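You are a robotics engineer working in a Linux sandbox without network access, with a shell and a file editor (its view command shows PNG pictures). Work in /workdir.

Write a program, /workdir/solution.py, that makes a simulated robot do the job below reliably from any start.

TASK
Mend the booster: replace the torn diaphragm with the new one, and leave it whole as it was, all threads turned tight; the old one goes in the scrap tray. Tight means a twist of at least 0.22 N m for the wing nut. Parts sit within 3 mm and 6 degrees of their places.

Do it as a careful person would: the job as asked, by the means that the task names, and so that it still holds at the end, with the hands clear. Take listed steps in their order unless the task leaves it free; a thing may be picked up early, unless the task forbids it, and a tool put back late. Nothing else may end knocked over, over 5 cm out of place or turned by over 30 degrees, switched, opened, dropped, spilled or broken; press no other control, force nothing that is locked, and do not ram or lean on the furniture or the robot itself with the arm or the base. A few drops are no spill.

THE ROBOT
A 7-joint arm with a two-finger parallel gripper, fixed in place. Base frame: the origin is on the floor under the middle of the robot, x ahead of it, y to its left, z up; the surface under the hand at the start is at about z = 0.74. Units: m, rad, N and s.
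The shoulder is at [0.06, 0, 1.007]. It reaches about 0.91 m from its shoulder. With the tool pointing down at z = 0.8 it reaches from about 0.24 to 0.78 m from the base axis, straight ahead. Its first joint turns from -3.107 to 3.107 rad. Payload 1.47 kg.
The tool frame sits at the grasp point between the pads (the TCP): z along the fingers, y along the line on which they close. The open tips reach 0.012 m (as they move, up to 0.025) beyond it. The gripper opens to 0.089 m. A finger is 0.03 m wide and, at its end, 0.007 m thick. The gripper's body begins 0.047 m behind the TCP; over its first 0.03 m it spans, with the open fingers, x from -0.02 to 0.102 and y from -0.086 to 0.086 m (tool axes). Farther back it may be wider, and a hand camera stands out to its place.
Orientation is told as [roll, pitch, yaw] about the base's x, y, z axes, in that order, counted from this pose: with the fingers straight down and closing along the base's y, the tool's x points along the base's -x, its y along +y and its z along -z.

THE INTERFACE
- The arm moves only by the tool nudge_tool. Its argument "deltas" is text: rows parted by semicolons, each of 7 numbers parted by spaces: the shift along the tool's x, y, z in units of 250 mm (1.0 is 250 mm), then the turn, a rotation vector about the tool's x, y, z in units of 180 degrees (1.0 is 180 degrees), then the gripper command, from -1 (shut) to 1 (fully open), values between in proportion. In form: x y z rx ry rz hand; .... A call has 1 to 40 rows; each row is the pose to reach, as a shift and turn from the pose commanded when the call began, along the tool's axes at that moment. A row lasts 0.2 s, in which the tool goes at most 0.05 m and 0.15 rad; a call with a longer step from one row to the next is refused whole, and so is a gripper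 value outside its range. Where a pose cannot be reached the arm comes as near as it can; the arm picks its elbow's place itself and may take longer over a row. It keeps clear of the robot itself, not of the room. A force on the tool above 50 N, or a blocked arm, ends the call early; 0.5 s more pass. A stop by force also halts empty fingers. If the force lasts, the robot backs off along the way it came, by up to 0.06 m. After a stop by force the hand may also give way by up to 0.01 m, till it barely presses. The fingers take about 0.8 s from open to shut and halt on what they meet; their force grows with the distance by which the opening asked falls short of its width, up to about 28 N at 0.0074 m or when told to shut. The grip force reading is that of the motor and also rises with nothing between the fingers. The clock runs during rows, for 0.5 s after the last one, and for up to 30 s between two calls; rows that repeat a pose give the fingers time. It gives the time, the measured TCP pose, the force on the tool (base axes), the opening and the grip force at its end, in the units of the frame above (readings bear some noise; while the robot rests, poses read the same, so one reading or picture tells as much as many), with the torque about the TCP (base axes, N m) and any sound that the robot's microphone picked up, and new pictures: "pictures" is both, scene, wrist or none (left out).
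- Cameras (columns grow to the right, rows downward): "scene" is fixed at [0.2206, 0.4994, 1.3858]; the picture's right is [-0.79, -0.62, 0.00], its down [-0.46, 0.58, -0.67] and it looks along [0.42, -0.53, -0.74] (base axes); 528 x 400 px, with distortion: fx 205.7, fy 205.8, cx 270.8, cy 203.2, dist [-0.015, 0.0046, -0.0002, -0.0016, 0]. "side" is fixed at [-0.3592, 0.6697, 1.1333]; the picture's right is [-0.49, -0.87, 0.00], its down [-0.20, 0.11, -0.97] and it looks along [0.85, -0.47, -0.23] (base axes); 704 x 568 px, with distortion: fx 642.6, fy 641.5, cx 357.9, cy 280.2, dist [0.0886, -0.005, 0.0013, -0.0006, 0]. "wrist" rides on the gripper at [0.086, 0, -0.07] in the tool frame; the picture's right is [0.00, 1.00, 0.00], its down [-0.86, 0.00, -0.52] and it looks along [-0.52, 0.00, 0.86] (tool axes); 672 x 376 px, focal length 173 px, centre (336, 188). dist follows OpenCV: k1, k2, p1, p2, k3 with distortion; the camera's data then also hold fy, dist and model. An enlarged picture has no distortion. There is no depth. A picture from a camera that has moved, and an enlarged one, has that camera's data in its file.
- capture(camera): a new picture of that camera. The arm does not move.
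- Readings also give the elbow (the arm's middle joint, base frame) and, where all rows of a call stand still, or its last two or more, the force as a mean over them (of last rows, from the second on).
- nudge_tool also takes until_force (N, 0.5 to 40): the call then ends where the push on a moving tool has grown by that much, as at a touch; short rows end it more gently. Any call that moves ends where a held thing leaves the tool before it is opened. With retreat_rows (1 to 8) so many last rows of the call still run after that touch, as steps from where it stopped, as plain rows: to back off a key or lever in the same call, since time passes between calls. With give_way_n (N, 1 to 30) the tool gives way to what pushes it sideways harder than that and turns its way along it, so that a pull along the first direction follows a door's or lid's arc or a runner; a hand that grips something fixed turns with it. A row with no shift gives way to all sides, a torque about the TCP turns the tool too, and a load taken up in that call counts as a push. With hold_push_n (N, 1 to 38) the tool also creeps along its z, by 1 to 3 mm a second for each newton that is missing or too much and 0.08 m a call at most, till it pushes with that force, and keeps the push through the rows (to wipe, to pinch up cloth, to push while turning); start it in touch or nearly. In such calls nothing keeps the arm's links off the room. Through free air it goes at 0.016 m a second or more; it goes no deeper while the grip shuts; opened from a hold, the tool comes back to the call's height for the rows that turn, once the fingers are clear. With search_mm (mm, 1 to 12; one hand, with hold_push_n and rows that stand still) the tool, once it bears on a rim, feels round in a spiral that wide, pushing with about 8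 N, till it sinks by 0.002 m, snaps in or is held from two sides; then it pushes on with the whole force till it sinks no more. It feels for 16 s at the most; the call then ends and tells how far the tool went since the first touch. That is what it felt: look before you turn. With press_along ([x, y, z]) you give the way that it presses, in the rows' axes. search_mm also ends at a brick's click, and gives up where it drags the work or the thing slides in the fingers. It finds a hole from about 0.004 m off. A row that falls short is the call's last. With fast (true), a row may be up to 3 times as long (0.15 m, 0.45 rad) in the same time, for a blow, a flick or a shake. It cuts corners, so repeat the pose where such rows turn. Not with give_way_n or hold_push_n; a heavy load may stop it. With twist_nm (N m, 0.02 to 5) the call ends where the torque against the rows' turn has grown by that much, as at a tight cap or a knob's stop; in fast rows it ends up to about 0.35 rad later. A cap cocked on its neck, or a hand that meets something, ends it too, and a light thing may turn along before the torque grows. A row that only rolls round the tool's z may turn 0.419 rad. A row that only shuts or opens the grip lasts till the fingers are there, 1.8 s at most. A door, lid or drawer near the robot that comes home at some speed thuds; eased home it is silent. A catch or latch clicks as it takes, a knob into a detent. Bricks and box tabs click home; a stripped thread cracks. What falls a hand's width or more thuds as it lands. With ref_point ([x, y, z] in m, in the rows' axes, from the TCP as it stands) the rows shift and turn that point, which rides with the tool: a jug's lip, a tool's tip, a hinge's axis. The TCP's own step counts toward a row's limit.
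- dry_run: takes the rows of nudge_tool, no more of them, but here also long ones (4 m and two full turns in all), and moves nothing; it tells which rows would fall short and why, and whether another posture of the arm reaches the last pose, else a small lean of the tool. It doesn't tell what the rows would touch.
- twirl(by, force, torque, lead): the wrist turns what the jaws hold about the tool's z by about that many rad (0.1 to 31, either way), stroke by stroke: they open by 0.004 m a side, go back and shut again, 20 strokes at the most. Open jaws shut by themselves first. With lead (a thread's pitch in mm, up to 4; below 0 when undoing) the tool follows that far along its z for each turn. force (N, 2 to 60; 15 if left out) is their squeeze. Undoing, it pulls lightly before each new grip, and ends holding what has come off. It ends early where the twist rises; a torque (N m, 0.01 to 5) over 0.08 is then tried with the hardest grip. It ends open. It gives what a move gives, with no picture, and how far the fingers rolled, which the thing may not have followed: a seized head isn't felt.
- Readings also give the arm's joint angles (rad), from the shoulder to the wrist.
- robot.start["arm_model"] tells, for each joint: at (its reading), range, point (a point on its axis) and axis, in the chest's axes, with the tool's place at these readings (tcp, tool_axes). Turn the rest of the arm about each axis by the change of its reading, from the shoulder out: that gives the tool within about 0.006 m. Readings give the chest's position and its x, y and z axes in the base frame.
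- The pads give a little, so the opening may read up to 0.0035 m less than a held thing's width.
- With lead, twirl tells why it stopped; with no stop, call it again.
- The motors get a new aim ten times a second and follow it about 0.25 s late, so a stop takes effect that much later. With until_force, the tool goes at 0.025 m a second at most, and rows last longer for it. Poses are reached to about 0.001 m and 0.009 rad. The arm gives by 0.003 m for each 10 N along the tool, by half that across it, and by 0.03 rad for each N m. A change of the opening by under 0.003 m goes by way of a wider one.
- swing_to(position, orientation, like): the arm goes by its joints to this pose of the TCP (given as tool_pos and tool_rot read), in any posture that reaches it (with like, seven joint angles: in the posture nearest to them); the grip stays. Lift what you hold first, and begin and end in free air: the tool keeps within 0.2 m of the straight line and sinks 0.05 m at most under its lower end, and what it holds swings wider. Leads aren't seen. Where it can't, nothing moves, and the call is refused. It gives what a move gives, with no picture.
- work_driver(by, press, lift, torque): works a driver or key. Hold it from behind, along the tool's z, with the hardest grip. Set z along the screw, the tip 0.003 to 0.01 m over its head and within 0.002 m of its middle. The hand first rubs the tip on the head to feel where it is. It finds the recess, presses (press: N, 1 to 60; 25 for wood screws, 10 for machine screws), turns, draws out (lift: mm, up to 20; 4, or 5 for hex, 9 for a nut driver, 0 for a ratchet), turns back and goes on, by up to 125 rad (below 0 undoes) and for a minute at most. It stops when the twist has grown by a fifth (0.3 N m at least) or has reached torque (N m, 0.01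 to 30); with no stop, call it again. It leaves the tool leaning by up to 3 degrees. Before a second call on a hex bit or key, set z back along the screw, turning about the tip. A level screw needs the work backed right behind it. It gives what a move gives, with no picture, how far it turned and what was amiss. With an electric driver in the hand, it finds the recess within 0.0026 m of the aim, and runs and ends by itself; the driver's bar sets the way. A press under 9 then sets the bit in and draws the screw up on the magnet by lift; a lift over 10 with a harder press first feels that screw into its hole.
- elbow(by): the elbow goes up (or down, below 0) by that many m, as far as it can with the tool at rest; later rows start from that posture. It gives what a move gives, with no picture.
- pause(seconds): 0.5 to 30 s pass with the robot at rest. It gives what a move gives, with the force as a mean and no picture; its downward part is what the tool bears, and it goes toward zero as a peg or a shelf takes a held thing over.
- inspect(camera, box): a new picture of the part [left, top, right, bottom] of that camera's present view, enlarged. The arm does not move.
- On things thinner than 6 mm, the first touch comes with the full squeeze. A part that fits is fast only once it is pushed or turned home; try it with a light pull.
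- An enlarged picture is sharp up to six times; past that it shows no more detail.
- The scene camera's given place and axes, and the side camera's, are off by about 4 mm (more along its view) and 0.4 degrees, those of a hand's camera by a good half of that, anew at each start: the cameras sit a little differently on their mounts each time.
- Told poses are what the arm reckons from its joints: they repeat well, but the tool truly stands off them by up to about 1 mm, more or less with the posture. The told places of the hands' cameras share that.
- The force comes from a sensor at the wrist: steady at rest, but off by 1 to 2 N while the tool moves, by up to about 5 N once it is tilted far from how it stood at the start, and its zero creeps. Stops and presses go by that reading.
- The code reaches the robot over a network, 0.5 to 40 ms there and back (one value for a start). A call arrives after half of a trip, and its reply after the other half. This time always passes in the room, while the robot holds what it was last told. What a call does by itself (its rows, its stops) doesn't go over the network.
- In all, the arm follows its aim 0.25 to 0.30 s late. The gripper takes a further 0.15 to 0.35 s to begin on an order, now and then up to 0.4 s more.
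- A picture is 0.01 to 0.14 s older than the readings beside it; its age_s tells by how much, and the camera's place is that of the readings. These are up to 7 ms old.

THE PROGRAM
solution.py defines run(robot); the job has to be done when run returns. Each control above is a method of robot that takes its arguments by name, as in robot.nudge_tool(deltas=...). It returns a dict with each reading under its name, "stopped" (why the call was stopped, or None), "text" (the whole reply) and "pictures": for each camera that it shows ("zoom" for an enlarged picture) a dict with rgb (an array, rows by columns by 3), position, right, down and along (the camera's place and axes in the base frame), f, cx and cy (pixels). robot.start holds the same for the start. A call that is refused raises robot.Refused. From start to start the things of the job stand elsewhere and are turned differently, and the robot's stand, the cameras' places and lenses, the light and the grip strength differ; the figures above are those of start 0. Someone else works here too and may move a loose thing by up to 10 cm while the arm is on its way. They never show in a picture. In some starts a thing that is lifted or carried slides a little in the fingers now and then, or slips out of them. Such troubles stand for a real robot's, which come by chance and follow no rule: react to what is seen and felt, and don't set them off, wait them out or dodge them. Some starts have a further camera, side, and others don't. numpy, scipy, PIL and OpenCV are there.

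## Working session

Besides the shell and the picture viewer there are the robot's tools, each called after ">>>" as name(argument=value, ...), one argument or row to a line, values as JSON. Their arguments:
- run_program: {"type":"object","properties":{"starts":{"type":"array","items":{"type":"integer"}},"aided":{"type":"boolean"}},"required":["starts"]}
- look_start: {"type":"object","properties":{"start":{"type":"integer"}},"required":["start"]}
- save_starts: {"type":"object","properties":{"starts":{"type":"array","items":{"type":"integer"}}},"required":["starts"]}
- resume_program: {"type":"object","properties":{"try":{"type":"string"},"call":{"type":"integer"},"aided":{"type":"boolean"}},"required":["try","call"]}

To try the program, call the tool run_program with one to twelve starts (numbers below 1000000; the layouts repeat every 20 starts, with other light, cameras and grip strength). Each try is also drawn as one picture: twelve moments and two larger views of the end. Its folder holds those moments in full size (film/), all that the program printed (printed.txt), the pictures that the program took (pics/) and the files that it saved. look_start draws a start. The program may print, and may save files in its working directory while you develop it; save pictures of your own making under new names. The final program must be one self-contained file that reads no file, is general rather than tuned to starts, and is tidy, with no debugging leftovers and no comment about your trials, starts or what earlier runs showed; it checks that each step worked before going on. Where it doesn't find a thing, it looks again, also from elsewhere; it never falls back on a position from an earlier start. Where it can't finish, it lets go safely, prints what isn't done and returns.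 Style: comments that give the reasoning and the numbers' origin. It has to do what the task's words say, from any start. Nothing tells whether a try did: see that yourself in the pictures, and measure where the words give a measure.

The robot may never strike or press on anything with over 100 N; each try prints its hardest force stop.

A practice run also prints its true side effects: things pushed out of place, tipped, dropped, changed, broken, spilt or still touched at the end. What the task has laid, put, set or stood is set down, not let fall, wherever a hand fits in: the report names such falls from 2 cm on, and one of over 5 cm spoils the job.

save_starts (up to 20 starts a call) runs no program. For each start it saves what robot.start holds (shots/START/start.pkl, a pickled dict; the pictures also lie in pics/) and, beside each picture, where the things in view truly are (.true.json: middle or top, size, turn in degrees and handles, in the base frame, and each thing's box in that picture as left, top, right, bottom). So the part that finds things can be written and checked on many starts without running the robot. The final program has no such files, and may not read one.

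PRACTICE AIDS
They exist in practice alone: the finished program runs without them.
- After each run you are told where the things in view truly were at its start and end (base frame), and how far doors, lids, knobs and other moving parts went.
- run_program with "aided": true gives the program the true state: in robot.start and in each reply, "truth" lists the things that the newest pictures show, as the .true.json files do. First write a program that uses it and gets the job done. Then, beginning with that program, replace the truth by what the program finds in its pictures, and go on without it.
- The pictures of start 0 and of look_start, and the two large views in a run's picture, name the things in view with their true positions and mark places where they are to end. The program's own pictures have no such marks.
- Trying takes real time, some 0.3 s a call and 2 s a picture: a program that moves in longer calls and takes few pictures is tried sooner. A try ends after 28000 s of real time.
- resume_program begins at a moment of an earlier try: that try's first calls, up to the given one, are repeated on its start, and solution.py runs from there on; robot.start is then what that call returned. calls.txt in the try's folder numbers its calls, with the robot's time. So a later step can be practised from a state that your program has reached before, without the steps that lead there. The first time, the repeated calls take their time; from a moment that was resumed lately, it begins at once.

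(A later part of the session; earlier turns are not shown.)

View /workdir/v/a.png

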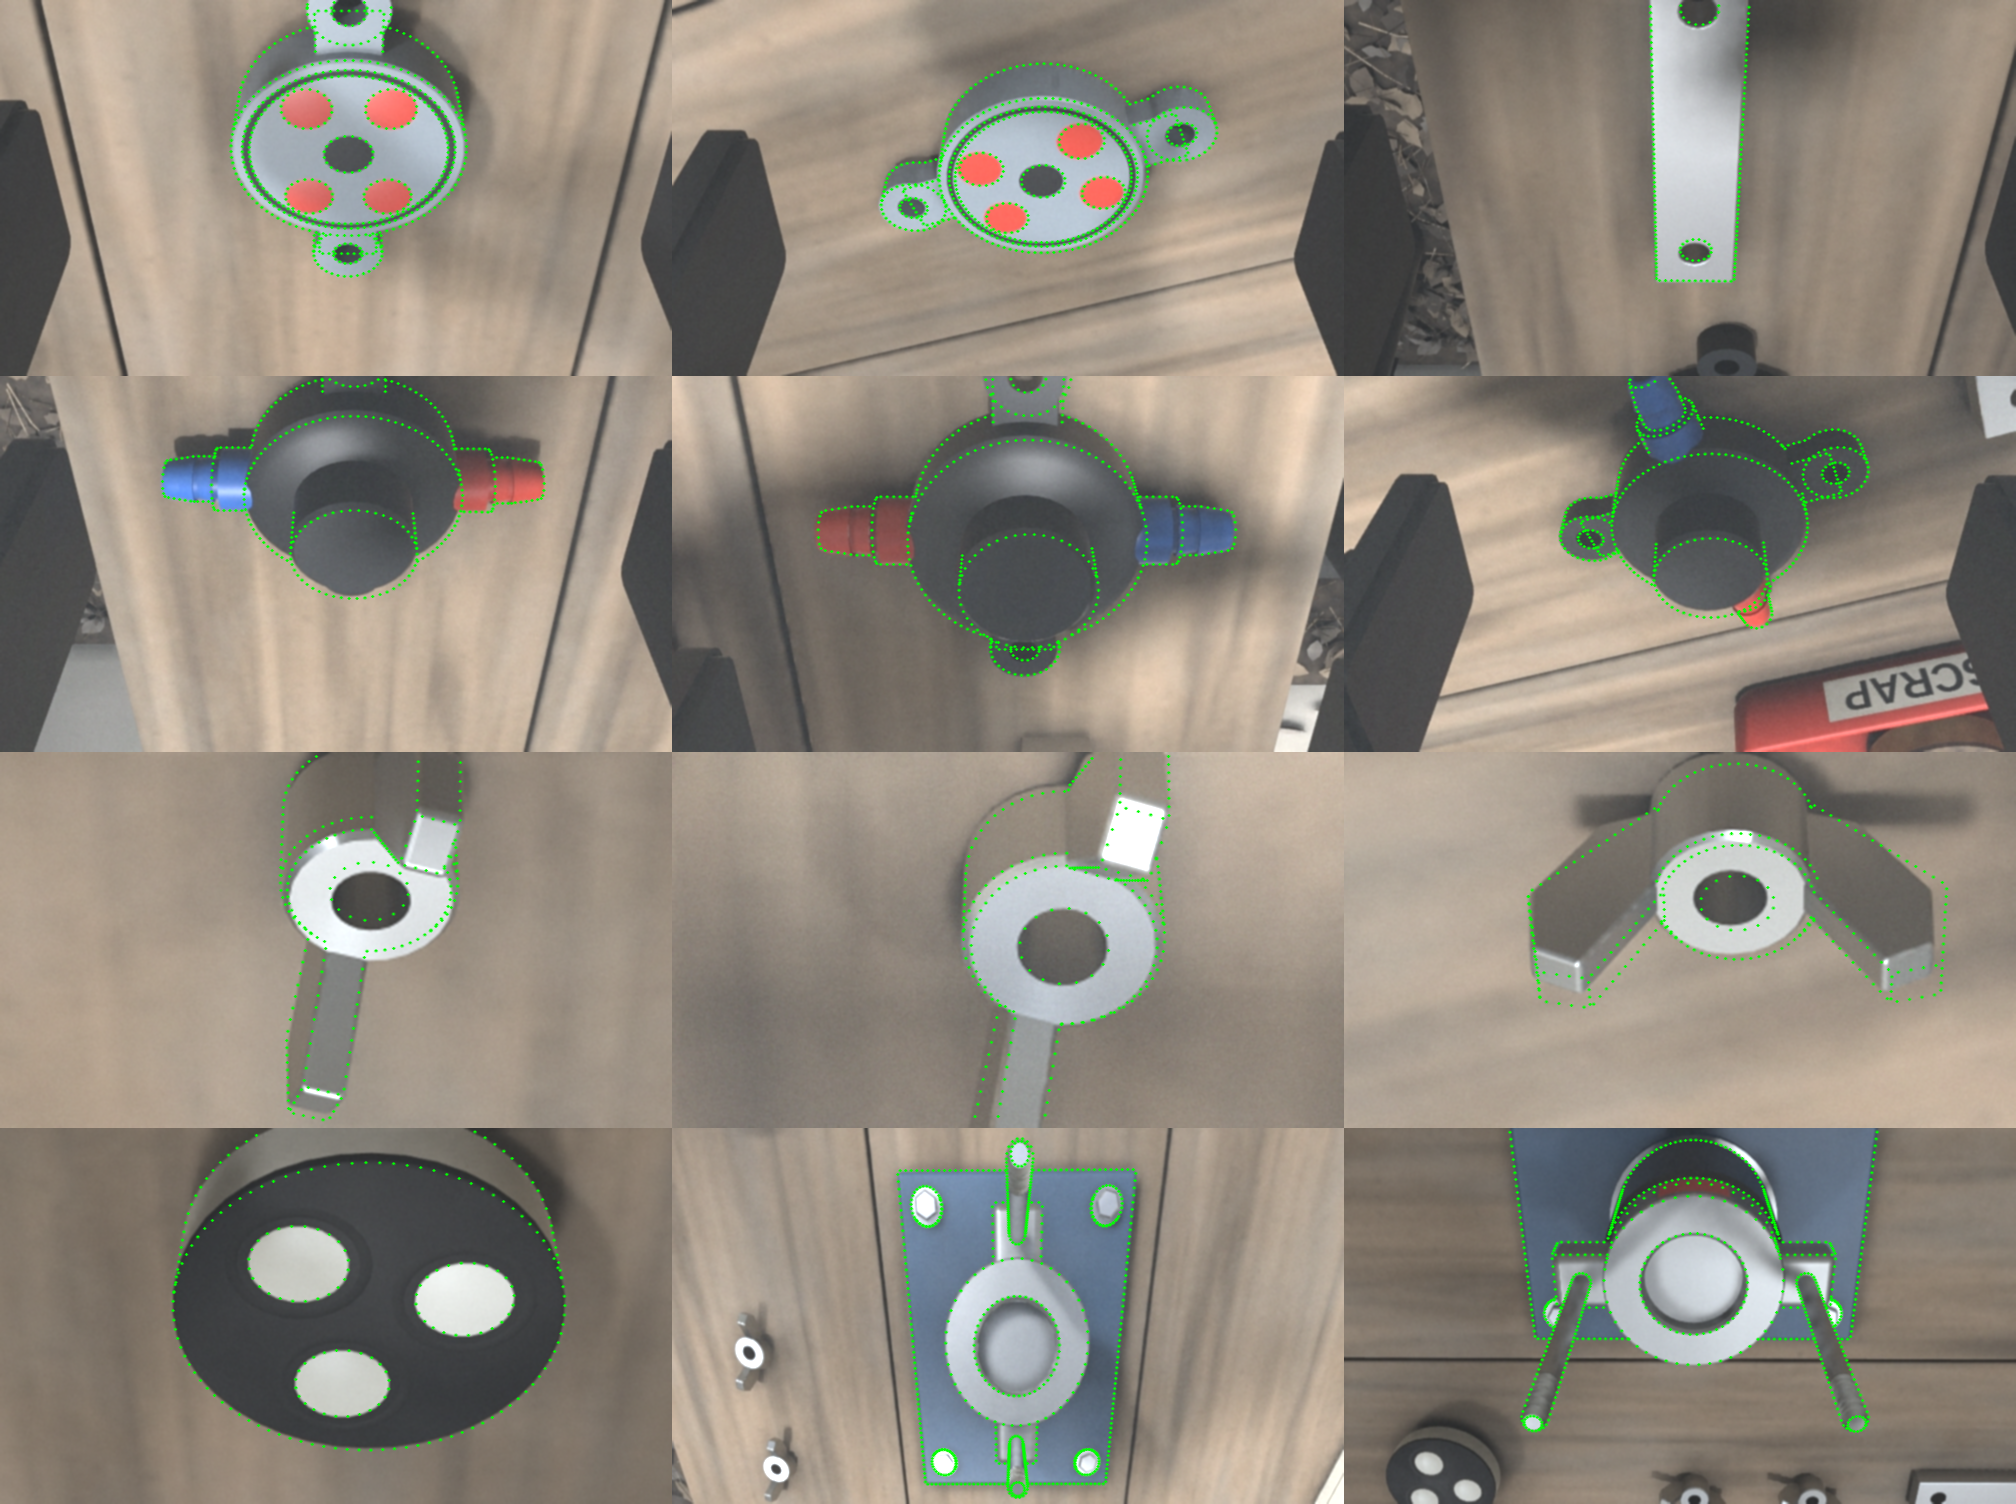

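```bash
cd /workdir && ls -la . src dev runs && cat src/a_geometry.py
```

```text
.:
total 48
drwxr-xr-x  9 agent agent 4096 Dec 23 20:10 .
drwxr-xr-x 22 root  root  4096 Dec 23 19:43 ..
drwxr-xr-x  2 agent agent 4096 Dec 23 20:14 dev
drwxr-xr-x  2 agent agent 4096 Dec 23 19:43 pics
drwxr-xr-x  7 agent agent 4096 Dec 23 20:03 runs
drwxr-xr-x 22 agent agent 4096 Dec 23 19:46 shots
-rw-r--r--  1 agent agent 6408 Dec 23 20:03 solution.py
drwxr-xr-x  2 agent agent 4096 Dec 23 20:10 src
drwxr-xr-x  3 agent agent 4096 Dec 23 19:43 start0
drwxr-xr-x  2 agent agent 4096 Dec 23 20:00 v

dev:
total 76
drwxr-xr-x 2 agent agent 4096 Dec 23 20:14 .
drwxr-xr-x 9 agent agent 4096 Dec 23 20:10 ..
-rw-r--r-- 1 agent agent  256 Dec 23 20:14 M0.npy
-rw-r--r-- 1 agent agent  860 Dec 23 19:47 e1.py
-rw-r--r-- 1 agent agent  835 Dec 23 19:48 e2.py
-rw-r--r-- 1 agent agent 1147 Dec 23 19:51 e3.py
-rw-r--r-- 1 agent agent 2290 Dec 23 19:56 e4.py
-rw-r--r-- 1 agent agent 1759 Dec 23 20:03 e5.py
-rw-r--r-- 1 agent agent 1614 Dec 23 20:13 env.py
-rw-r--r-- 1 agent agent 4649 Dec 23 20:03 lib0.py
-rw-r--r-- 1 agent agent  466 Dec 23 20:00 m1.py
-rw-r--r-- 1 agent agent  411 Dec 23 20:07 m2.py
-rw-r--r-- 1 agent agent 3044 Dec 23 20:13 m3.py
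-rw-r--r-- 1 agent agent  680 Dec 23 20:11 m4.py
-rw-r--r-- 1 agent agent  604 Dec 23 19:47 mos.py
-rw-r--r-- 1 agent agent 1840 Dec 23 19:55 ortho_starts.py
-rw-r--r-- 1 agent agent 1924 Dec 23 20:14 par.py
-rw-r--r-- 1 agent agent  900 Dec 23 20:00 viz.py

runs:
total 28
drwxr-xr-x 7 agent agent 4096 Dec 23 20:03 .
drwxr-xr-x 9 agent agent 4096 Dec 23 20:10 ..
drwxr-xr-x 4 agent agent 4096 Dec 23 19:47 002_start0
drwxr-xr-x 4 agent agent 4096 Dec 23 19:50 003_start0
drwxr-xr-x 4 agent agent 4096 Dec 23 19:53 004_start0
drwxr-xr-x 4 agent agent 4096 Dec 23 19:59 005_start0
drwxr-xr-x 4 agent agent 4096 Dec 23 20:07 006_start0

src:
total 32
drwxr-xr-x 2 agent agent 4096 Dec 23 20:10 .
drwxr-xr-x 9 agent agent 4096 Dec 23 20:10 ..
-rw-r--r-- 1 agent agent 5707 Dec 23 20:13 a_geometry.py
-rw-r--r-- 1 agent agent  883 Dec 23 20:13 b_models.py
-rw-r--r-- 1 agent agent 8886 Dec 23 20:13 c_vision.py
import itertools

import cv2
import numpy as np
from scipy.spatial import ConvexHull
from scipy.spatial.transform import Rotation

MM = 0.001
DEG = np.pi / 180


# --------------------------------------------------------------------------------------
# Poses are 4 x 4 matrices.
# --------------------------------------------------------------------------------------

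def pose(x=0.0, y=0.0, z=0.0, yaw=0.0):
    c, s = np.cos(yaw), np.sin(yaw)
    return np.array([[c, -s, 0, x], [s, c, 0, y], [0, 0, 1, z], [0, 0, 0, 1.0]])


def step(six):
    """The pose of a shift and a rotation vector; many of them give many poses."""
    six = np.asarray(six, float)
    out = np.zeros(six.shape[:-1] + (4, 4))
    out[..., :3, :3] = Rotation.from_rotvec(six[..., 3:]).as_matrix()
    out[..., :3, 3] = six[..., :3]
    out[..., 3, 3] = 1
    return out


def unstep(T):
    return np.r_[T[:3, 3], Rotation.from_matrix(T[:3, :3]).as_rotvec()]


def inv(T):
    return np.linalg.inv(T)


def apply(T, points):
    return np.asarray(points) @ T[:3, :3].T + T[:3, 3]


def raised(T, by):
    return pose(z=by) @ T


def at_height(T, z):
    return raised(T, z - T[2, 3])


def yaw_of(T):
    return np.arctan2(T[1, 0], T[0, 0])


def tilt_of(T):
    return np.arccos(np.clip(T[2, 2], -1, 1))


def level(T):
    """The upright pose nearest to T."""
    return pose(*T[:3, 3], np.arctan2(T[1, 0] - T[0, 1], T[0, 0] + T[1, 1]))


def gap(A, B):
    """How far apart two poses are, seen from above."""
    return float(np.hypot(*(A[:2, 3] - B[:2, 3])))


def wrap(angle, period=2 * np.pi):
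    return (angle + period / 2) % period - period / 2


def grid(*axes):
    return np.stack(np.meshgrid(*axes, indexing="ij"), -1).reshape(-1, len(axes))


def span(half, pitch):
    n = int(round(half / pitch))
    return np.arange(-n, n + 1) * pitch


# --------------------------------------------------------------------------------------
# Shapes serve both to fit outlines to pictures and to keep the hand clear of things.
# --------------------------------------------------------------------------------------

def ring(r, z, x=0.0, y=0.0):
    n = 4 * int(np.clip(r, 4, 12))
    a = np.arange(n) * 2 * np.pi / n
    return np.c_[x + r * np.cos(a), y + r * np.sin(a), np.full(n, float(z))]


def lathe(*profile, x=0.0, y=0.0):
    """A round solid from its (radius, height) pairs."""
    return np.vstack([ring(r, z, x, y) for r, z in profile])


def block(xs, ys, zs):
    return grid(xs, ys, zs).astype(float)


def rounded(half_x, half_y, r, z):
    """The outline of a rectangle with round corners."""
    a = np.radians([q + k for q in (0, 90, 180, 270) for k in (1, 22, 45, 68, 89)])
    x, y = np.cos(a), np.sin(a)
    return np.c_[np.sign(x) * (half_x - r) + r * x, np.sign(y) * (half_y - r) + r * y, np.full(len(a), float(z))]


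def both(*clouds):
    """Each cloud of points, and the same half a turn round."""
    return [c * s for c in clouds for s in ([1, 1, 1], [-1, -1, 1])]


class Shape:
    """Convex solids (point clouds) with closed lines and coloured spots on them, all given in mm."""

    def __init__(self, solids, lines=(), tints=None, contrast=1.0, pitch=1.5):
        self.solids, self.lines, self.contrast = list(solids), list(lines), contrast
        self.tints = {name: np.asarray(spots, float) for name, spots in (tints or {}).items()}
        self.corners = np.vstack(self.solids) * MM
        self.planes, edges = [], []
        for cloud in self.solids:
            hull = ConvexHull(cloud)
            normals = hull.equations[:, :3]
            self.planes.append(np.unique(np.round(hull.equations * [1, 1, 1, MM], 7), axis=0))
            for i, k in itertools.product(range(len(normals)), range(3)):
                j = hull.neighbors[i, k]
                if j > i and normals[i] @ normals[j] < 0.9999:
                    edges.append((*cloud[np.delete(hull.simplices[i], k)], normals[i], normals[j]))
        for line in self.lines:
            edges += [(a, b, np.zeros(3), np.zeros(3)) for a, b in zip(line, np.roll(line, 1, 0))]
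        rows = []
        for a, b, left, right in edges:
            length = np.linalg.norm(b - a)
            n = max(1, int(round(length / pitch)))
            rows += [np.r_[(a + (b - a) * (k + 0.5) / n) * MM, (b - a) / n * MM, left, right] for k in range(n)]
        rows = np.array(rows)
        rows = rows[self.distance(rows[:, :3]) > -0.2 * MM]
        self.points, self.runs, self.left, self.right = np.split(rows, 4, axis=1)

    def distance(self, points):
        """A lower bound of the distance from each point to the shape; below 0 inside."""
        return np.min([(points @ p[:, :3].T + p[:, 3]).max(1) for p in self.planes], axis=0)

    def hides(self, points, eye, skin=0.15 * MM):
        """Which points the shape, less a thin skin, hides from the eye."""
        hidden = np.zeros(len(points), bool)
        for p in self.planes:
            start = points @ p[:, :3].T + p[:, 3] + skin
            rate = (eye - points) @ p[:, :3].T + 1e-12
            cross = -start / rate
            enter = np.where(rate < 0, cross, 0).max(1).clip(0, None)
            leave = np.where(rate > 0, cross, 1).min(1).clip(None, 1)
            hidden |= enter < leave
        return hidden

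    def outline(self, eye):
        """Which edge points show from the eye: silhouettes, folds of over 35 degrees, and lines."""
        ray = eye - self.points
        left, right = (ray * self.left).sum(1), (ray * self.right).sum(1)
        fold = (self.left * self.right).sum(1) < np.cos(35 * DEG)
        shown = np.flatnonzero((left * right < 0) | (fold & (left >= 0) & (right >= 0)))
        return shown[~self.hides(self.points[shown], eye)]
```

```bash
cd /workdir && cat src/b_models.py src/c_vision.py
```

```text
OPEN = 0.0888
DARK, FAINT, FINE = 20.0, 0.03, 0.6 * MM
CAMERA = np.array([[0, -0.8561, -0.5168, 0.0857], [1, 0, 0, 0], [0, -0.5168, 0.8561, -0.0705], [0, 0, 0, 1]])
GRAIN=0.05
TINTS={"red":lambda r,g,b:(r-g-0.3)/0.2,"blue":lambda r,g,b:(b-r-0.05)/0.2}

def tip_reach(opening):
    return 0.012 + np.sqrt(0.055 ** 2 - (opening / 2 - 0.0089) ** 2) - np.sqrt(0.055 ** 2 - (OPEN / 2 - 0.0089) ** 2)

import functools
@functools.lru_cache(None)
def _fingers(w):
    y, z = w / 2, tip_reach(w * MM) / MM
    return Shape(both(block((-15.5, 15.5), (y, y + 6.5), (z - 40, z)), block((-10, 10), (y + 6, y + 14), (z - 45, z - 9)),
                      np.vstack([block((-14, 14), (y + 3, y + 19), (z - 52, z - 38)), block((-14, 14), (12, y + 45), (-50,))]))
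                 + [block((-22, 22), (-51, 51), (-60, -45))], pitch=8)
def fingers(opening):
    return _fingers(round(opening / MM))
# --------------------------------------------------------------------------------------
# Vision: outlines of the shapes, fitted to the edges in the hand camera's pictures.
# --------------------------------------------------------------------------------------

class View:
    """One picture of the hand camera, white-balanced, with the tool's pose at the time."""

    def __init__(self, picture, tool, opening, mount, white):
        self.smooth = cv2.GaussianBlur((picture["rgb"] / white).astype(np.float32), (0, 0), 0.9)
        self.f, self.centre = picture["f"], np.array([picture["cx"], picture["cy"]])
        self.tool, self.camera = tool, tool @ mount
        self.fingers = (fingers(opening), tool)

    def pixels(self, points):
        """Where points, given in the camera's axes, lie in the picture."""
        return self.centre + self.f * points[..., :2] / np.maximum(points[..., 2:], 1e-3)

    def project(self, points):
        return self.pixels(apply(inv(self.camera), points))

    def inside(self, pixels, margin=2):
        return ((pixels >= margin) & (pixels < np.array(self.smooth.shape[1::-1]) - 1 - margin)).all(-1)

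    def free_sight(self, points, blockers=()):
        """Which points of the room lie in the picture with neither the hand nor a blocker before them."""
        seen = self.inside(self.project(points))
        for shape, T in (self.fingers, *blockers):
            back = inv(T)
            seen[seen] = ~shape.hides(apply(back, points[seen]), apply(back, self.camera[:3, 3]), skin=-0.3 * MM)
        return seen

    def outline(self, shape, T, blockers=()):
        shown = shape.outline(apply(inv(T), self.camera[:3, 3]))
        return shown[self.free_sight(apply(T, shape.points[shown]), blockers)]

    def edges_near(self, shape, shown, to_camera, reach):
        """Look across each outline point for the likeliest edge within reach (m).

        Gives the normals, the places found, each point's share of the outline's length,
        how clear its edge is (0 to 1), and the size of a pixel (m)."""
        points = apply(to_camera, shape.points[shown])
        at = self.pixels(points)
        run = self.pixels(apply(to_camera, shape.points[shown] + shape.runs[shown])) - at
        length = np.linalg.norm(run, axis=1) + 1e-9
        along = run / length[:, None]
        normal = along[:, ::-1] * [1, -1]
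        pixel = np.median(points[:, 2]) / self.f
        wide = max(reach / pixel, 1.5)
        offsets = span(wide + 1.5, 0.5)
        line = at[:, None] + offsets[:, None] * normal[:, None]
        profile = np.mean([sample(self.smooth, line + k * along[:, None]) for k in (-1.5, 0, 1.5)], axis=0)
        slope = np.linalg.norm(profile[:, 2:] - profile[:, :-2], axis=2)
        contrast = slope / (profile[:, 1:-1].mean(2) + DARK)
        before, here, after = slope[:, :-2], slope[:, 1:-1], slope[:, 2:]
        clear = contrast[:, 1:-1] ** 2 / (contrast[:, 1:-1] ** 2 + FAINT ** 2) * ((here >= before) & (here > after))
        best = (clear * np.exp(-0.5 * (offsets[2:-2] / (0.7 * wide)) ** 2)).argmax(1)
        a, b, c, clear = (v[np.arange(len(best)), best] for v in (before, here, after, clear))
        offset = offsets[2:-2][best] + np.clip(0.25 * (a - c) / np.minimum(a - 2 * b + c, -1e-6), -0.25, 0.25)
        return normal, at + offset[:, None] * normal, length / length.sum(), clear, pixel

    def directions(self, blur):
        """Each pixel's edge direction as a doubled-angle vector: long at a clear edge, short in clutter."""
        light = np.log(cv2.GaussianBlur(self.smooth, (0, 0), 0.4 * blur) + DARK)
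        gx, gy = (cv2.Sobel(light, cv2.CV_32F, *order) * blur / 8 for order in ((1, 0), (0, 1)))
        xx, yy, xy = (cv2.GaussianBlur(v.sum(2), (0, 0), 0.7 * blur) for v in (gx * gx, gy * gy, gx * gy))
        return np.dstack([yy - xx, -2 * xy]) / (xx + yy + GRAIN ** 2)[..., None]

    def spots(self, points, poses):
        """The colours at the given points of a shape, for each of its poses, and which are in the picture."""
        to_camera = (inv(self.camera) @ poses).astype(np.float32)
        at = self.pixels(points @ to_camera[:, :3, :3].transpose(0, 2, 1) + to_camera[:, None, :3, 3])
        return sample(self.smooth, at) + 5, self.inside(at)

    def tint_match(self, shape, poses):
        """How well (0 to 1) the picture has the shape's colours where each pose puts them."""
        match, light = np.ones(len(poses)), {}
        for name, points in shape.tints.items():
            colour, seen = self.spots(points * MM, poses)
            r, g, b = np.log(colour).transpose(2, 0, 1)
            if name in TINTS:
                match = np.minimum(match, (np.clip(TINTS[name](r, g, b), 0, 1) * seen).mean(1))
            else:
                light[name] = g.mean(1)
        if light:
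            match = np.minimum(match, np.clip((light["light"] - light["dark"]) / shape.contrast, 0, 1))
        return match

    def scan(self, shape, poses, shown, pitch):
        """Score poses that lie about pitch (m) apart by how well the outline runs along edges."""
        length = np.cumsum(np.linalg.norm(shape.runs[shown], axis=1))
        shown = shown[np.searchsorted(length, np.linspace(0, length[-1], 122)[1:-1])]
        to_camera = (inv(self.camera) @ poses).astype(np.float32)
        field = self.directions(max(0.6 * pitch * self.f / np.median(to_camera[:, 2, 3]), 1.0))
        points, runs = shape.points[shown].astype(np.float32), shape.runs[shown].astype(np.float32)
        scores = []
        for chunk in np.array_split(to_camera, len(poses) // 2000 + 1):
            turn = chunk[:, :3, :3].transpose(0, 2, 1)
            p, t = points @ turn + chunk[:, None, :3, 3], runs @ turn
            dx, dy = (t[..., k] * p[..., 2] - p[..., k] * t[..., 2] for k in (0, 1))
            found = sample(field, self.pixels(p))
            scores.append(((found[..., 0] * (dx * dx - dy * dy) + found[..., 1] * 2 * dx * dy)
                           / (dx * dx + dy * dy + 1e-20)).mean(1))
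        return np.concatenate(scores)


def sample(image, pixels):
    """The image at rows of pixel places; nought outside it."""
    pixels = np.ascontiguousarray(pixels, np.float32)
    parts = np.array_split(pixels, len(pixels) // 30000 + 1)
    return np.concatenate([cv2.remap(image, part, None, cv2.INTER_LINEAR) for part in parts])


def peaks(poses, scores, apart, count):
    """The best poses that lie at least so far apart."""
    best, scores = [], scores.copy()
    while len(best) < count and len(scores) and scores.max() > -1:
        best.append(poses[scores.argmax()])
        scores[np.linalg.norm(poses[:, :3, 3] - best[-1][:3, 3], axis=1) < apart] = -1
    return best


def fit(shape, views, T, slack, reach, blockers=(), mount_slack=None):
    """Move T till the shape's outline lies on the edges of all views.

    slack says how far T may be off along and about its own axes (0: not at all), reach
    how far off an edge may lie at first. With mount_slack the camera's mount is fitted too.
    Gives the pose, the share of the outline that has an edge, and the mount's correction."""
    slack = np.r_[slack, np.zeros(6) if mount_slack is None else mount_slack]
    free = np.flatnonzero(slack)
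    x = np.zeros(12)

    def to_camera(view, x):
        return inv(view.camera @ step(x[6:])) @ T @ step(x[:6])

    support = 0.0
    for radius in np.r_[np.geomspace(reach, FINE, 6), FINE, FINE]:
        found = []
        for view in views:
            shown = view.outline(shape, view.camera @ to_camera(view, x), blockers)
            if len(shown) >= 12:
                found.append((view, shape.points[shown], *view.edges_near(shape, shown, to_camera(view, x), radius)))
        if not found:
            return T, 0.0, np.eye(4)

        def misses(x):
            return np.concatenate([((view.pixels(apply(to_camera(view, x), points)) - edge) * normal).sum(1) * pixel
                                   for view, points, normal, edge, _, _, pixel in found])

        share = np.concatenate([f[4] * f[5] for f in found])
        pixel = np.concatenate([np.full(len(f[1]), f[6]) for f in found])
        scatter = np.maximum(0.3 * radius, 0.5 * pixel)
        for _ in range(3):
            miss = misses(x)
            slopes = np.stack([(misses(x + 1e-5 * np.eye(12)[k]) - miss) / 1e-5 for k in free], 1)
            # Neighbouring points err alike, so an outline counts as some 40 measures.
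            weight = 40 * share / scatter ** 2 / (1 + (miss / scatter) ** 2) ** 2
            prior = slack[free] ** -2.0
            x[free] -= np.linalg.solve(slopes.T @ (slopes * weight[:, None]) + np.diag(prior),
                                       slopes.T @ (weight * miss) + prior * x[free])
        support = float(share @ np.exp(-0.5 * (misses(x) / (1.5 * scatter)) ** 2)) / len(found)
    return T @ step(x[:6]), support, step(x[6:])
```

```bash
cd /workdir && cat dev/lib0.py dev/env.py dev/par.py dev/m3.py
```

```text
import numpy as np, cv2, pickle, json
from scipy.spatial.transform import Rotation as Rot
R0=np.diag([-1.,1,-1])
def rmat(rpy): return Rot.from_euler('xyz',rpy).as_matrix()@R0
def down(yaw,pitch=0.0):
    return Rot.from_euler('z',yaw).as_matrix()@Rot.from_euler('y',pitch).as_matrix()@R0
class Arm:
    def __init__(s,robot):
        s.r=robot; s.last=robot.start; s.g=1.0
        s.p=np.array(robot.start['tool_pos']); s.R=rmat(robot.start['tool_rot'])
    def upd(s,rep):
        s.last=rep; return rep
    def meas(s): return np.array(s.last['tool_pos']), rmat(s.last['tool_rot'])
    def rows(s,p,R,g,step=0.045,rstep=0.14,hold=0):
        d=s.R.T@(np.array(p)-s.p); rv=Rot.from_matrix(s.R.T@R).as_rotvec()
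        n=int(max(1,np.ceil(np.linalg.norm(d)/step),np.ceil(np.linalg.norm(rv)/rstep)))
        rows=[list(d*k/n/0.25)+list(rv*k/n/np.pi)+[g] for k in range(1,n+1)]
        rows+=rows[-1:]*hold
        return ';'.join(' '.join('%.6f'%v for v in r) for r in rows)
    def go(s,p=None,R=None,g=None,step=0.045,rstep=0.14,hold=0,**kw):
        p=s.p if p is None else np.array(p,float); R=s.R if R is None else R; g=s.g if g is None else g
        rep=s.r.nudge_tool(deltas=s.rows(p,R,g,step,rstep,hold),**kw); s.upd(rep); s.g=g
        if rep['stopped'] or 'hold_push_n' in kw or 'give_way_n' in kw: s.p,s.R=s.meas()
        else: s.p,s.R=p,R
        return rep
    def say(s,tag=''):
        print('##',tag,s.last['text'].replace('\n',' | '))
def proj(pic,P):
    d=np.atleast_2d(P)-pic['position']; z=d@pic['along']
    return np.stack([pic['cx']+pic['f']*(d@pic['right'])/z,pic['cy']+pic.get('fy',pic['f'])*(d@pic['down'])/z],-1)
def zoom_at(robot,pic,P,half,cam='wrist'):
    u,v=proj(pic,P)[0]; H,W=pic['rgb'].shape[:2]
    b=[int(max(0,u-half)),int(max(0,v-half)),int(min(W,u+half)),int(min(H,v+half))]
    return robot.inspect(camera=cam,box=b)
def truth(rep,name): return [t for t in rep['truth'] if t['name']==name]
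def G(w): return float(np.clip(w/0.0888*2-1,-1,1))
def nuts(rep): return [(t['centre'],t['yaw'],t['tilt']) for t in truth(rep,'wing nut')]
def brief(r):
    return 't%.1f p%s rot%s F%s mF%s T%s w%.4f ff%.1f j7 %.2f st=%s'%(r['time'],r['tool_pos'],r['tool_rot'],r['force'],r.get('mean force'),r['wrist_torque'],r['opening'],r['finger_force'],r['joint angles'][6],r['stopped'])+''.join(' ['+l+']' for l in r['text'].split('\n') if not l.split(':')[0] in('time','tool_pos','tool_rot','force','mean force','wrist_torque','opening','finger_force','joint angles','elbow','chest position','chest axes',"joints allow a turn about the tool's z of"))
def fmt(rows): return ';'.join(' '.join('%.6f'%v for v in r) for r in rows)
def roll(a,ang,dz,g,step=0.39,hold=0,pre=0,**kw):
    n=int(np.ceil(abs(ang)/step))
    rows=[[0,0,0,0,0,0,g]]*pre+[[0,0,-dz*k/n/0.25,0,0,ang*k/n/np.pi,g] for k in range(1,n+1)]
    rows+=rows[-1:]*hold
    rep=a.upd(a.r.nudge_tool(deltas=fmt(rows),**kw)); a.g=g
    if rep['stopped'] or 'hold_push_n' in kw: a.p,a.R=a.meas()
    else: a.p=a.p+a.R@np.array([0,0,-dz]); a.R=a.R@Rot.from_euler('z',ang).as_matrix()
    return rep
Z=np.array([0,0,1.])
def tip(w): return 0.012+np.sqrt(0.055**2-(0.035465-(0.0888-w)/2)**2)-0.042039
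def stroke(a,sign,dz,hold=2,**kw):
    # open, back half a turn, shut, forward
    go=G(0.046); rows=[[0,0,0,0,0,0,go]]
    rows+=[[0,0,0,0,0,-sign*k/8,go] for k in range(1,9)]
    rows+=[[0,0,0,0,0,-sign,go],[0,0,0,0,0,-sign,-1]]
    rows+=[[0,0,-dz*k/8/0.25,0,0,-sign*(1-k/8),-1] for k in range(1,9)]
    rows+=rows[-1:]*hold
    r=a.upd(a.r.nudge_tool(deltas=fmt(rows),**kw)); a.g=-1; a.p=a.p+Z*dz
    return r
def cam_over(a,P,h,yaw,half,g=None):
    R=down(yaw); p=np.array(P)+Z*h-R@np.array([0.086,0,-0.07])
    r=a.go(p,R,g=g,hold=1,pictures='wrist'); return zoom_at(a.r,r['pictures']['wrist'],P,half)
def place(a,z,extra=0.004):
    a.go([a.p[0],a.p[1],z+0.004]); r=a.go([a.p[0],a.p[1],z-extra],step=0.001,until_force=4); print('  place',brief(r)); return r
def tr(r): return [(t['name'],t.get('centre'),t['yaw'],t.get('tilt')) for t in r['truth'] if t['name'] not in('scrap','leaflet')]
def zoom_pts(robot,pic,P,cam='wrist'):
    uv=proj(pic,np.array(P)); H,W=pic['rgb'].shape[:2]; lo=uv.min(0); hi=uv.max(0)
    return robot.inspect(camera=cam,box=[int(max(0,lo[0])),int(max(0,lo[1])),int(min(W,hi[0])),int(min(H,hi[1]))])
def ball(P,r): return np.array(P)+r*np.vstack([np.eye(3),-np.eye(3)])
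def wristpic(a):
    p,R=a.meas(); return dict(position=p+R@np.array([0.086,0,-0.07]),right=R@[0,1,0],down=R@[-0.8568,0,-0.5156],along=R@[-0.5156,0,0.8568],f=173.,cx=336.,cy=188.,rgb=np.zeros((376,672,1)))
def look(a,P,r): return zoom_pts(a.r,wristpic(a),ball(P,r))
import sys,json,glob,os,pickle,time
for _f in sorted(glob.glob('/workdir/src/*.py')): exec(compile(open(_f).read(),_f,'exec'))
def load(f):
    p={k:(np.array(v) if isinstance(v,list) else v) for k,v in json.load(open(f[:-4]+'.json')).items()}; p['rgb']=cv2.imread(f)[:,:,::-1].copy(); return p
def draw(view,items,scale=1.0,gain=None,crop=None):
    im=view.smooth[:,:,::-1]; gain=gain or min(3,200/np.percentile(im,95)); im=cv2.resize(np.clip(im*gain,0,255).astype('u1'),None,fx=scale,fy=scale,interpolation=cv2.INTER_CUBIC); allp=[]
    for it in items:
        shape,T=it[:2]; sh=view.outline(shape,T,it[2] if len(it)>2 else ())
        for p in view.project(apply(T,shape.points[sh])):
            q=(p+0.5)*scale-0.5; allp.append(q); cv2.circle(im,(int(q[0]*16),int(q[1]*16)),14,(0,255,0),-1,cv2.LINE_AA,4)
    return im
def sheet(ims,cols,out='/workdir/v/a.png',w=None):
    if w: ims=[cv2.resize(i,(w,int(i.shape[0]*w/i.shape[1])),interpolation=cv2.INTER_AREA) for i in ims]
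    H=max(i.shape[0] for i in ims); W=max(i.shape[1] for i in ims)
    ims=[cv2.copyMakeBorder(i,0,H-i.shape[0],0,W-i.shape[1],0) for i in ims]
    while len(ims)%cols: ims.append(np.zeros_like(ims[0]))
    cv2.imwrite(out,np.vstack([np.hstack(ims[i:i+cols]) for i in range(0,len(ims),cols)]))

np.set_printoptions(suppress=True,precision=4,linewidth=200)
def oldview(f,M=np.eye(4),opening=0.0888,off=(0.0002,0.001,0)):
    p=load(f); T=np.eye(4); T[:3,:3]=Rotation.from_matrix(np.c_[p['right'],p['down'],p['along']]).as_matrix(); T[:3,3]=p['position']-off
    return View(p,T@inv(CAMERA),opening,CAMERA@M,np.array([1.05,1,0.97]))
# parametrised models for measuring
def m_nut(r=7.5,rt=7.0,h=12.,hole=3.3,t=2.,ax=7.,az=2.,bx=18.,bz=13.,cx=17.,cz=22.,dx=13.,dz=22.,ex=6.5,ez=11.,ch=1.0):
    wing=np.array([(x,y,z) for x,z in((ax,az),(bx,bz),(cx,cz),(dx,dz),(ex,ez)) for y in(-t,t)])
    return Shape([lathe((r,0),(r,h-ch),(rt,h))]+both(wing),[ring(hole,h)],pitch=1.0)
def m_bar(l=47.,w=10.,h=10.,hole=3.8,s=36.):
    return Shape([block((-l,l),(-w,w),(0,h))],both(ring(hole,h,s)))
def m_head(r=26.,h=16.,r2=19.,h2=21.,rb=14.,top=32.,l0=0.,l1=8.,lr=8.5,lw=7.,hole=3.7,bz=11.,br=7.5,b1=33.,b2r=5.8,b3r=4.5,b3=46.):
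    barb=[lathe((br,22),(br,b1))[:,[0,2,1]]+[0,0,bz],lathe((b2r,b1),(b2r,39),(b3r,b3))[:,[0,2,1]]+[0,0,bz]]
    return Shape([lathe((r,0),(r,h),(r2,h2)),lathe((rb,h),(rb,top))]+both(lathe((lr,l0),(lr,l1),x=36),block((22,36),(-lw,lw),(l0,l1)),*barb),both(ring(hole,l1,36)))
def m_plate(r=26.,h=14.,l0=3.,l1=11.,lr=8.5,lw=7.,hole=3.7,dx=13.,dy=9.,dr=5.5,cr=5.5,ri=22.,ro=23.6):
    return Shape([lathe((r,0),(r,h))]+both(lathe((lr,l0),(lr,l1),x=36),block((22,36),(-lw,lw),(l0,l1))),both(ring(hole,l1,36),ring(dr,h,dx,dy),ring(dr,h,dx,-dy))+[ring(cr,h),ring(ri,h),ring(ro,h)])
def m_dia(r=26.,h=18.,h0=6.,sr=16.,pr=6.5,pd=13.,ph=18.):
    return Shape([lathe((r,h0),(r,h)),lathe((sr,0),(sr,h0))],[ring(pr,ph,pd*np.cos(a),pd*np.sin(a)) for a in np.radians([90,210,330])])
def m_body(bx=70.,by=55.,bh=5.,sx=57.,sy=42.,wr=7.,wh=1.2,mr=31.,mh=58.,hr=30.,hh=78.,rr=17.,lx=46.,ly=9.,l0=56.,l1=70.,top=158.,tr=1.8,ch=2.):
    return Shape([block((-bx,bx),(-by,by),(0,bh)),lathe((mr,bh),(mr,mh)),lathe((hr,mh),(hr,hh))]+both(lathe((wr,bh),(wr,bh+max(wh,.2)),x=sx,y=sy),lathe((wr,bh),(wr,bh+max(wh,.2)),x=sx,y=-sy),block((26,lx),(-ly,ly),(l0,l1)),lathe((3,l1),(3,top-ch),(tr,top),x=36)),[ring(rr,hh)],pitch=2.5)
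def m_tray(x=65.,y=50.,r=10.,h=24.,t=3.):
    return Shape([np.vstack([rounded(x,y,r,0),rounded(x,y,r,h)])],[rounded(x-t,y-t,r-t,h)],pitch=3)
exec(open('dev/env.py').read()); exec(open('dev/par.py').read())
P='runs/006_start0/pics/%03d_zoom.png'
psi=-np.pi/4; pump=pose(0.364,0.3644,0.74,psi)
T=pump@pose(-0.2,0,0); sh=m_plate()
ks=(302,306,311,317)
vs=[oldview(P%k) for k in ks]
A=[];b=[]
for v in vs:
    six=grid(span(8e-3,1e-3),span(8e-3,1e-3),span(8e-3,2e-3),[0],[0],[0]); poses=T@step(six)
    t=time.time(); sc=v.scan(sh,poses,v.outline(sh,T),1e-3); T1,q,_=fit(sh,[v],poses[sc.argmax()],[3e-3,3e-3,3e-3,0,0,0.02],1.5e-3)
    print(time.time()-t,sc.max(),six[sc.argmax()],q,unstep(inv(T)@T1))
    A.append(np.c_[np.eye(3)[:,:2],-v.camera[:3,:3]]); b.append(T1[:3,3]-T[:3,3])
x=np.linalg.lstsq(np.vstack(A),np.hstack(b),rcond=None)[0]; print(x)
M=pose(*x[2:]); T=pose(x[0],x[1])@T
for i in range(2):
    vs=[oldview(P%k,M) for k in ks]
    T,q,M2=fit(sh,vs,T,[3e-3,3e-3,0,0,0,0.05],0.001,mount_slack=[4e-3]*3+[0.005]*3); M=M@M2;print(q,unstep(inv(pump)@T),unstep(M))
np.save('dev/M0.npy',M)
import inspect
def tune(fn,ks,T,names,slack=[2e-3,2e-3,0,0,0,0.03],steps=(0.5,0.25,0.1),init={},blockers=(),vs=None):
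    par={k:v.default for k,v in inspect.signature(fn).parameters.items()}; par.update(init)
    vs=vs or [oldview(P%k,M) for k in ks]; sh=fn(**par)
    six=grid(span(3e-3,.7e-3),span(3e-3,.7e-3),[0],[0],[0],span(0.06,0.02)); poses=T@step(six)
    T=poses[sum(v.scan(sh,poses,v.outline(sh,T),1e-3) for v in vs).argmax()]
    def val(par,T,tol):
        sh=fn(**par); tot=0
        for v in vs:
            s=v.outline(sh,T,blockers); C=inv(v.camera)@T; nrm,e,share,clear,px=v.edges_near(sh,s,C,2*tol)
            m=((v.pixels(apply(C,sh.points[s]))-e)*nrm).sum(1)*px; tot+=(share*clear)@np.exp(-0.5*(m/max(tol,px))**2)
        return tot/len(vs)
    for st in steps:
        T,q,_=fit(fn(**par),vs,T,slack,1e-3,blockers); tol=max(st*0.8e-3,0.2e-3); best=val(par,T,tol)
        for k in names:
            for d in(st,-st):
                moved=False
                for _ in range(6):
                    p2=dict(par); p2[k]+=d; v=val(p2,T,tol)
                    if v>best+2e-4: best,par,moved=v,p2,True
                    else: break
                if moved: break
    sh=fn(**par); T,q,_=fit(sh,vs,T,slack,1e-3,blockers); print(fn.__name__,round(q,2),unstep(inv(pump)@T),{k:round(v,2) for k,v in par.items()})
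    return [draw(v,[(sh,T)]) for v in vs]
if __name__=='__main__':
  ims=tune(m_plate,ks,T,'l0 l1 lr lw hole dx dy dr cr ri ro'.split())[1::2]
  ims+=tune(m_bar,(244,248,254,259),pump@pose(0.159,-0.14),['hole','l','w','h'])[1:2]
  ims+=tune(m_head,(224,229,234,240),pump@pose(0.28,-0.13),'h r2 h2 rb l0 l1 lr lw hole bz br b1 b2r b3r b3'.split())[1:]
  ims+=tune(m_nut,(263,267,273,278),pump@pose(0.06,-0.14,0,-18*DEG),'r rt h hole t ax az bx bz cx cz dx dz ex ez ch'.split())[1:]
  ims+=tune(m_dia,(283,287,292,298),pose(0.189,0.36,0.74,89*DEG),'r h0 pr pd ph'.split())[1:2]
  ims+=tune(m_body,(186,187,189,190,192,193,195,196,198,199),pump,'bx by bh sx sy wr wh mr mh hr hh rr lx ly l0 l1 top tr ch'.split(),steps=(1,0.5,0.25,0.1))[2:5:2]
  sheet(ims,3)
```

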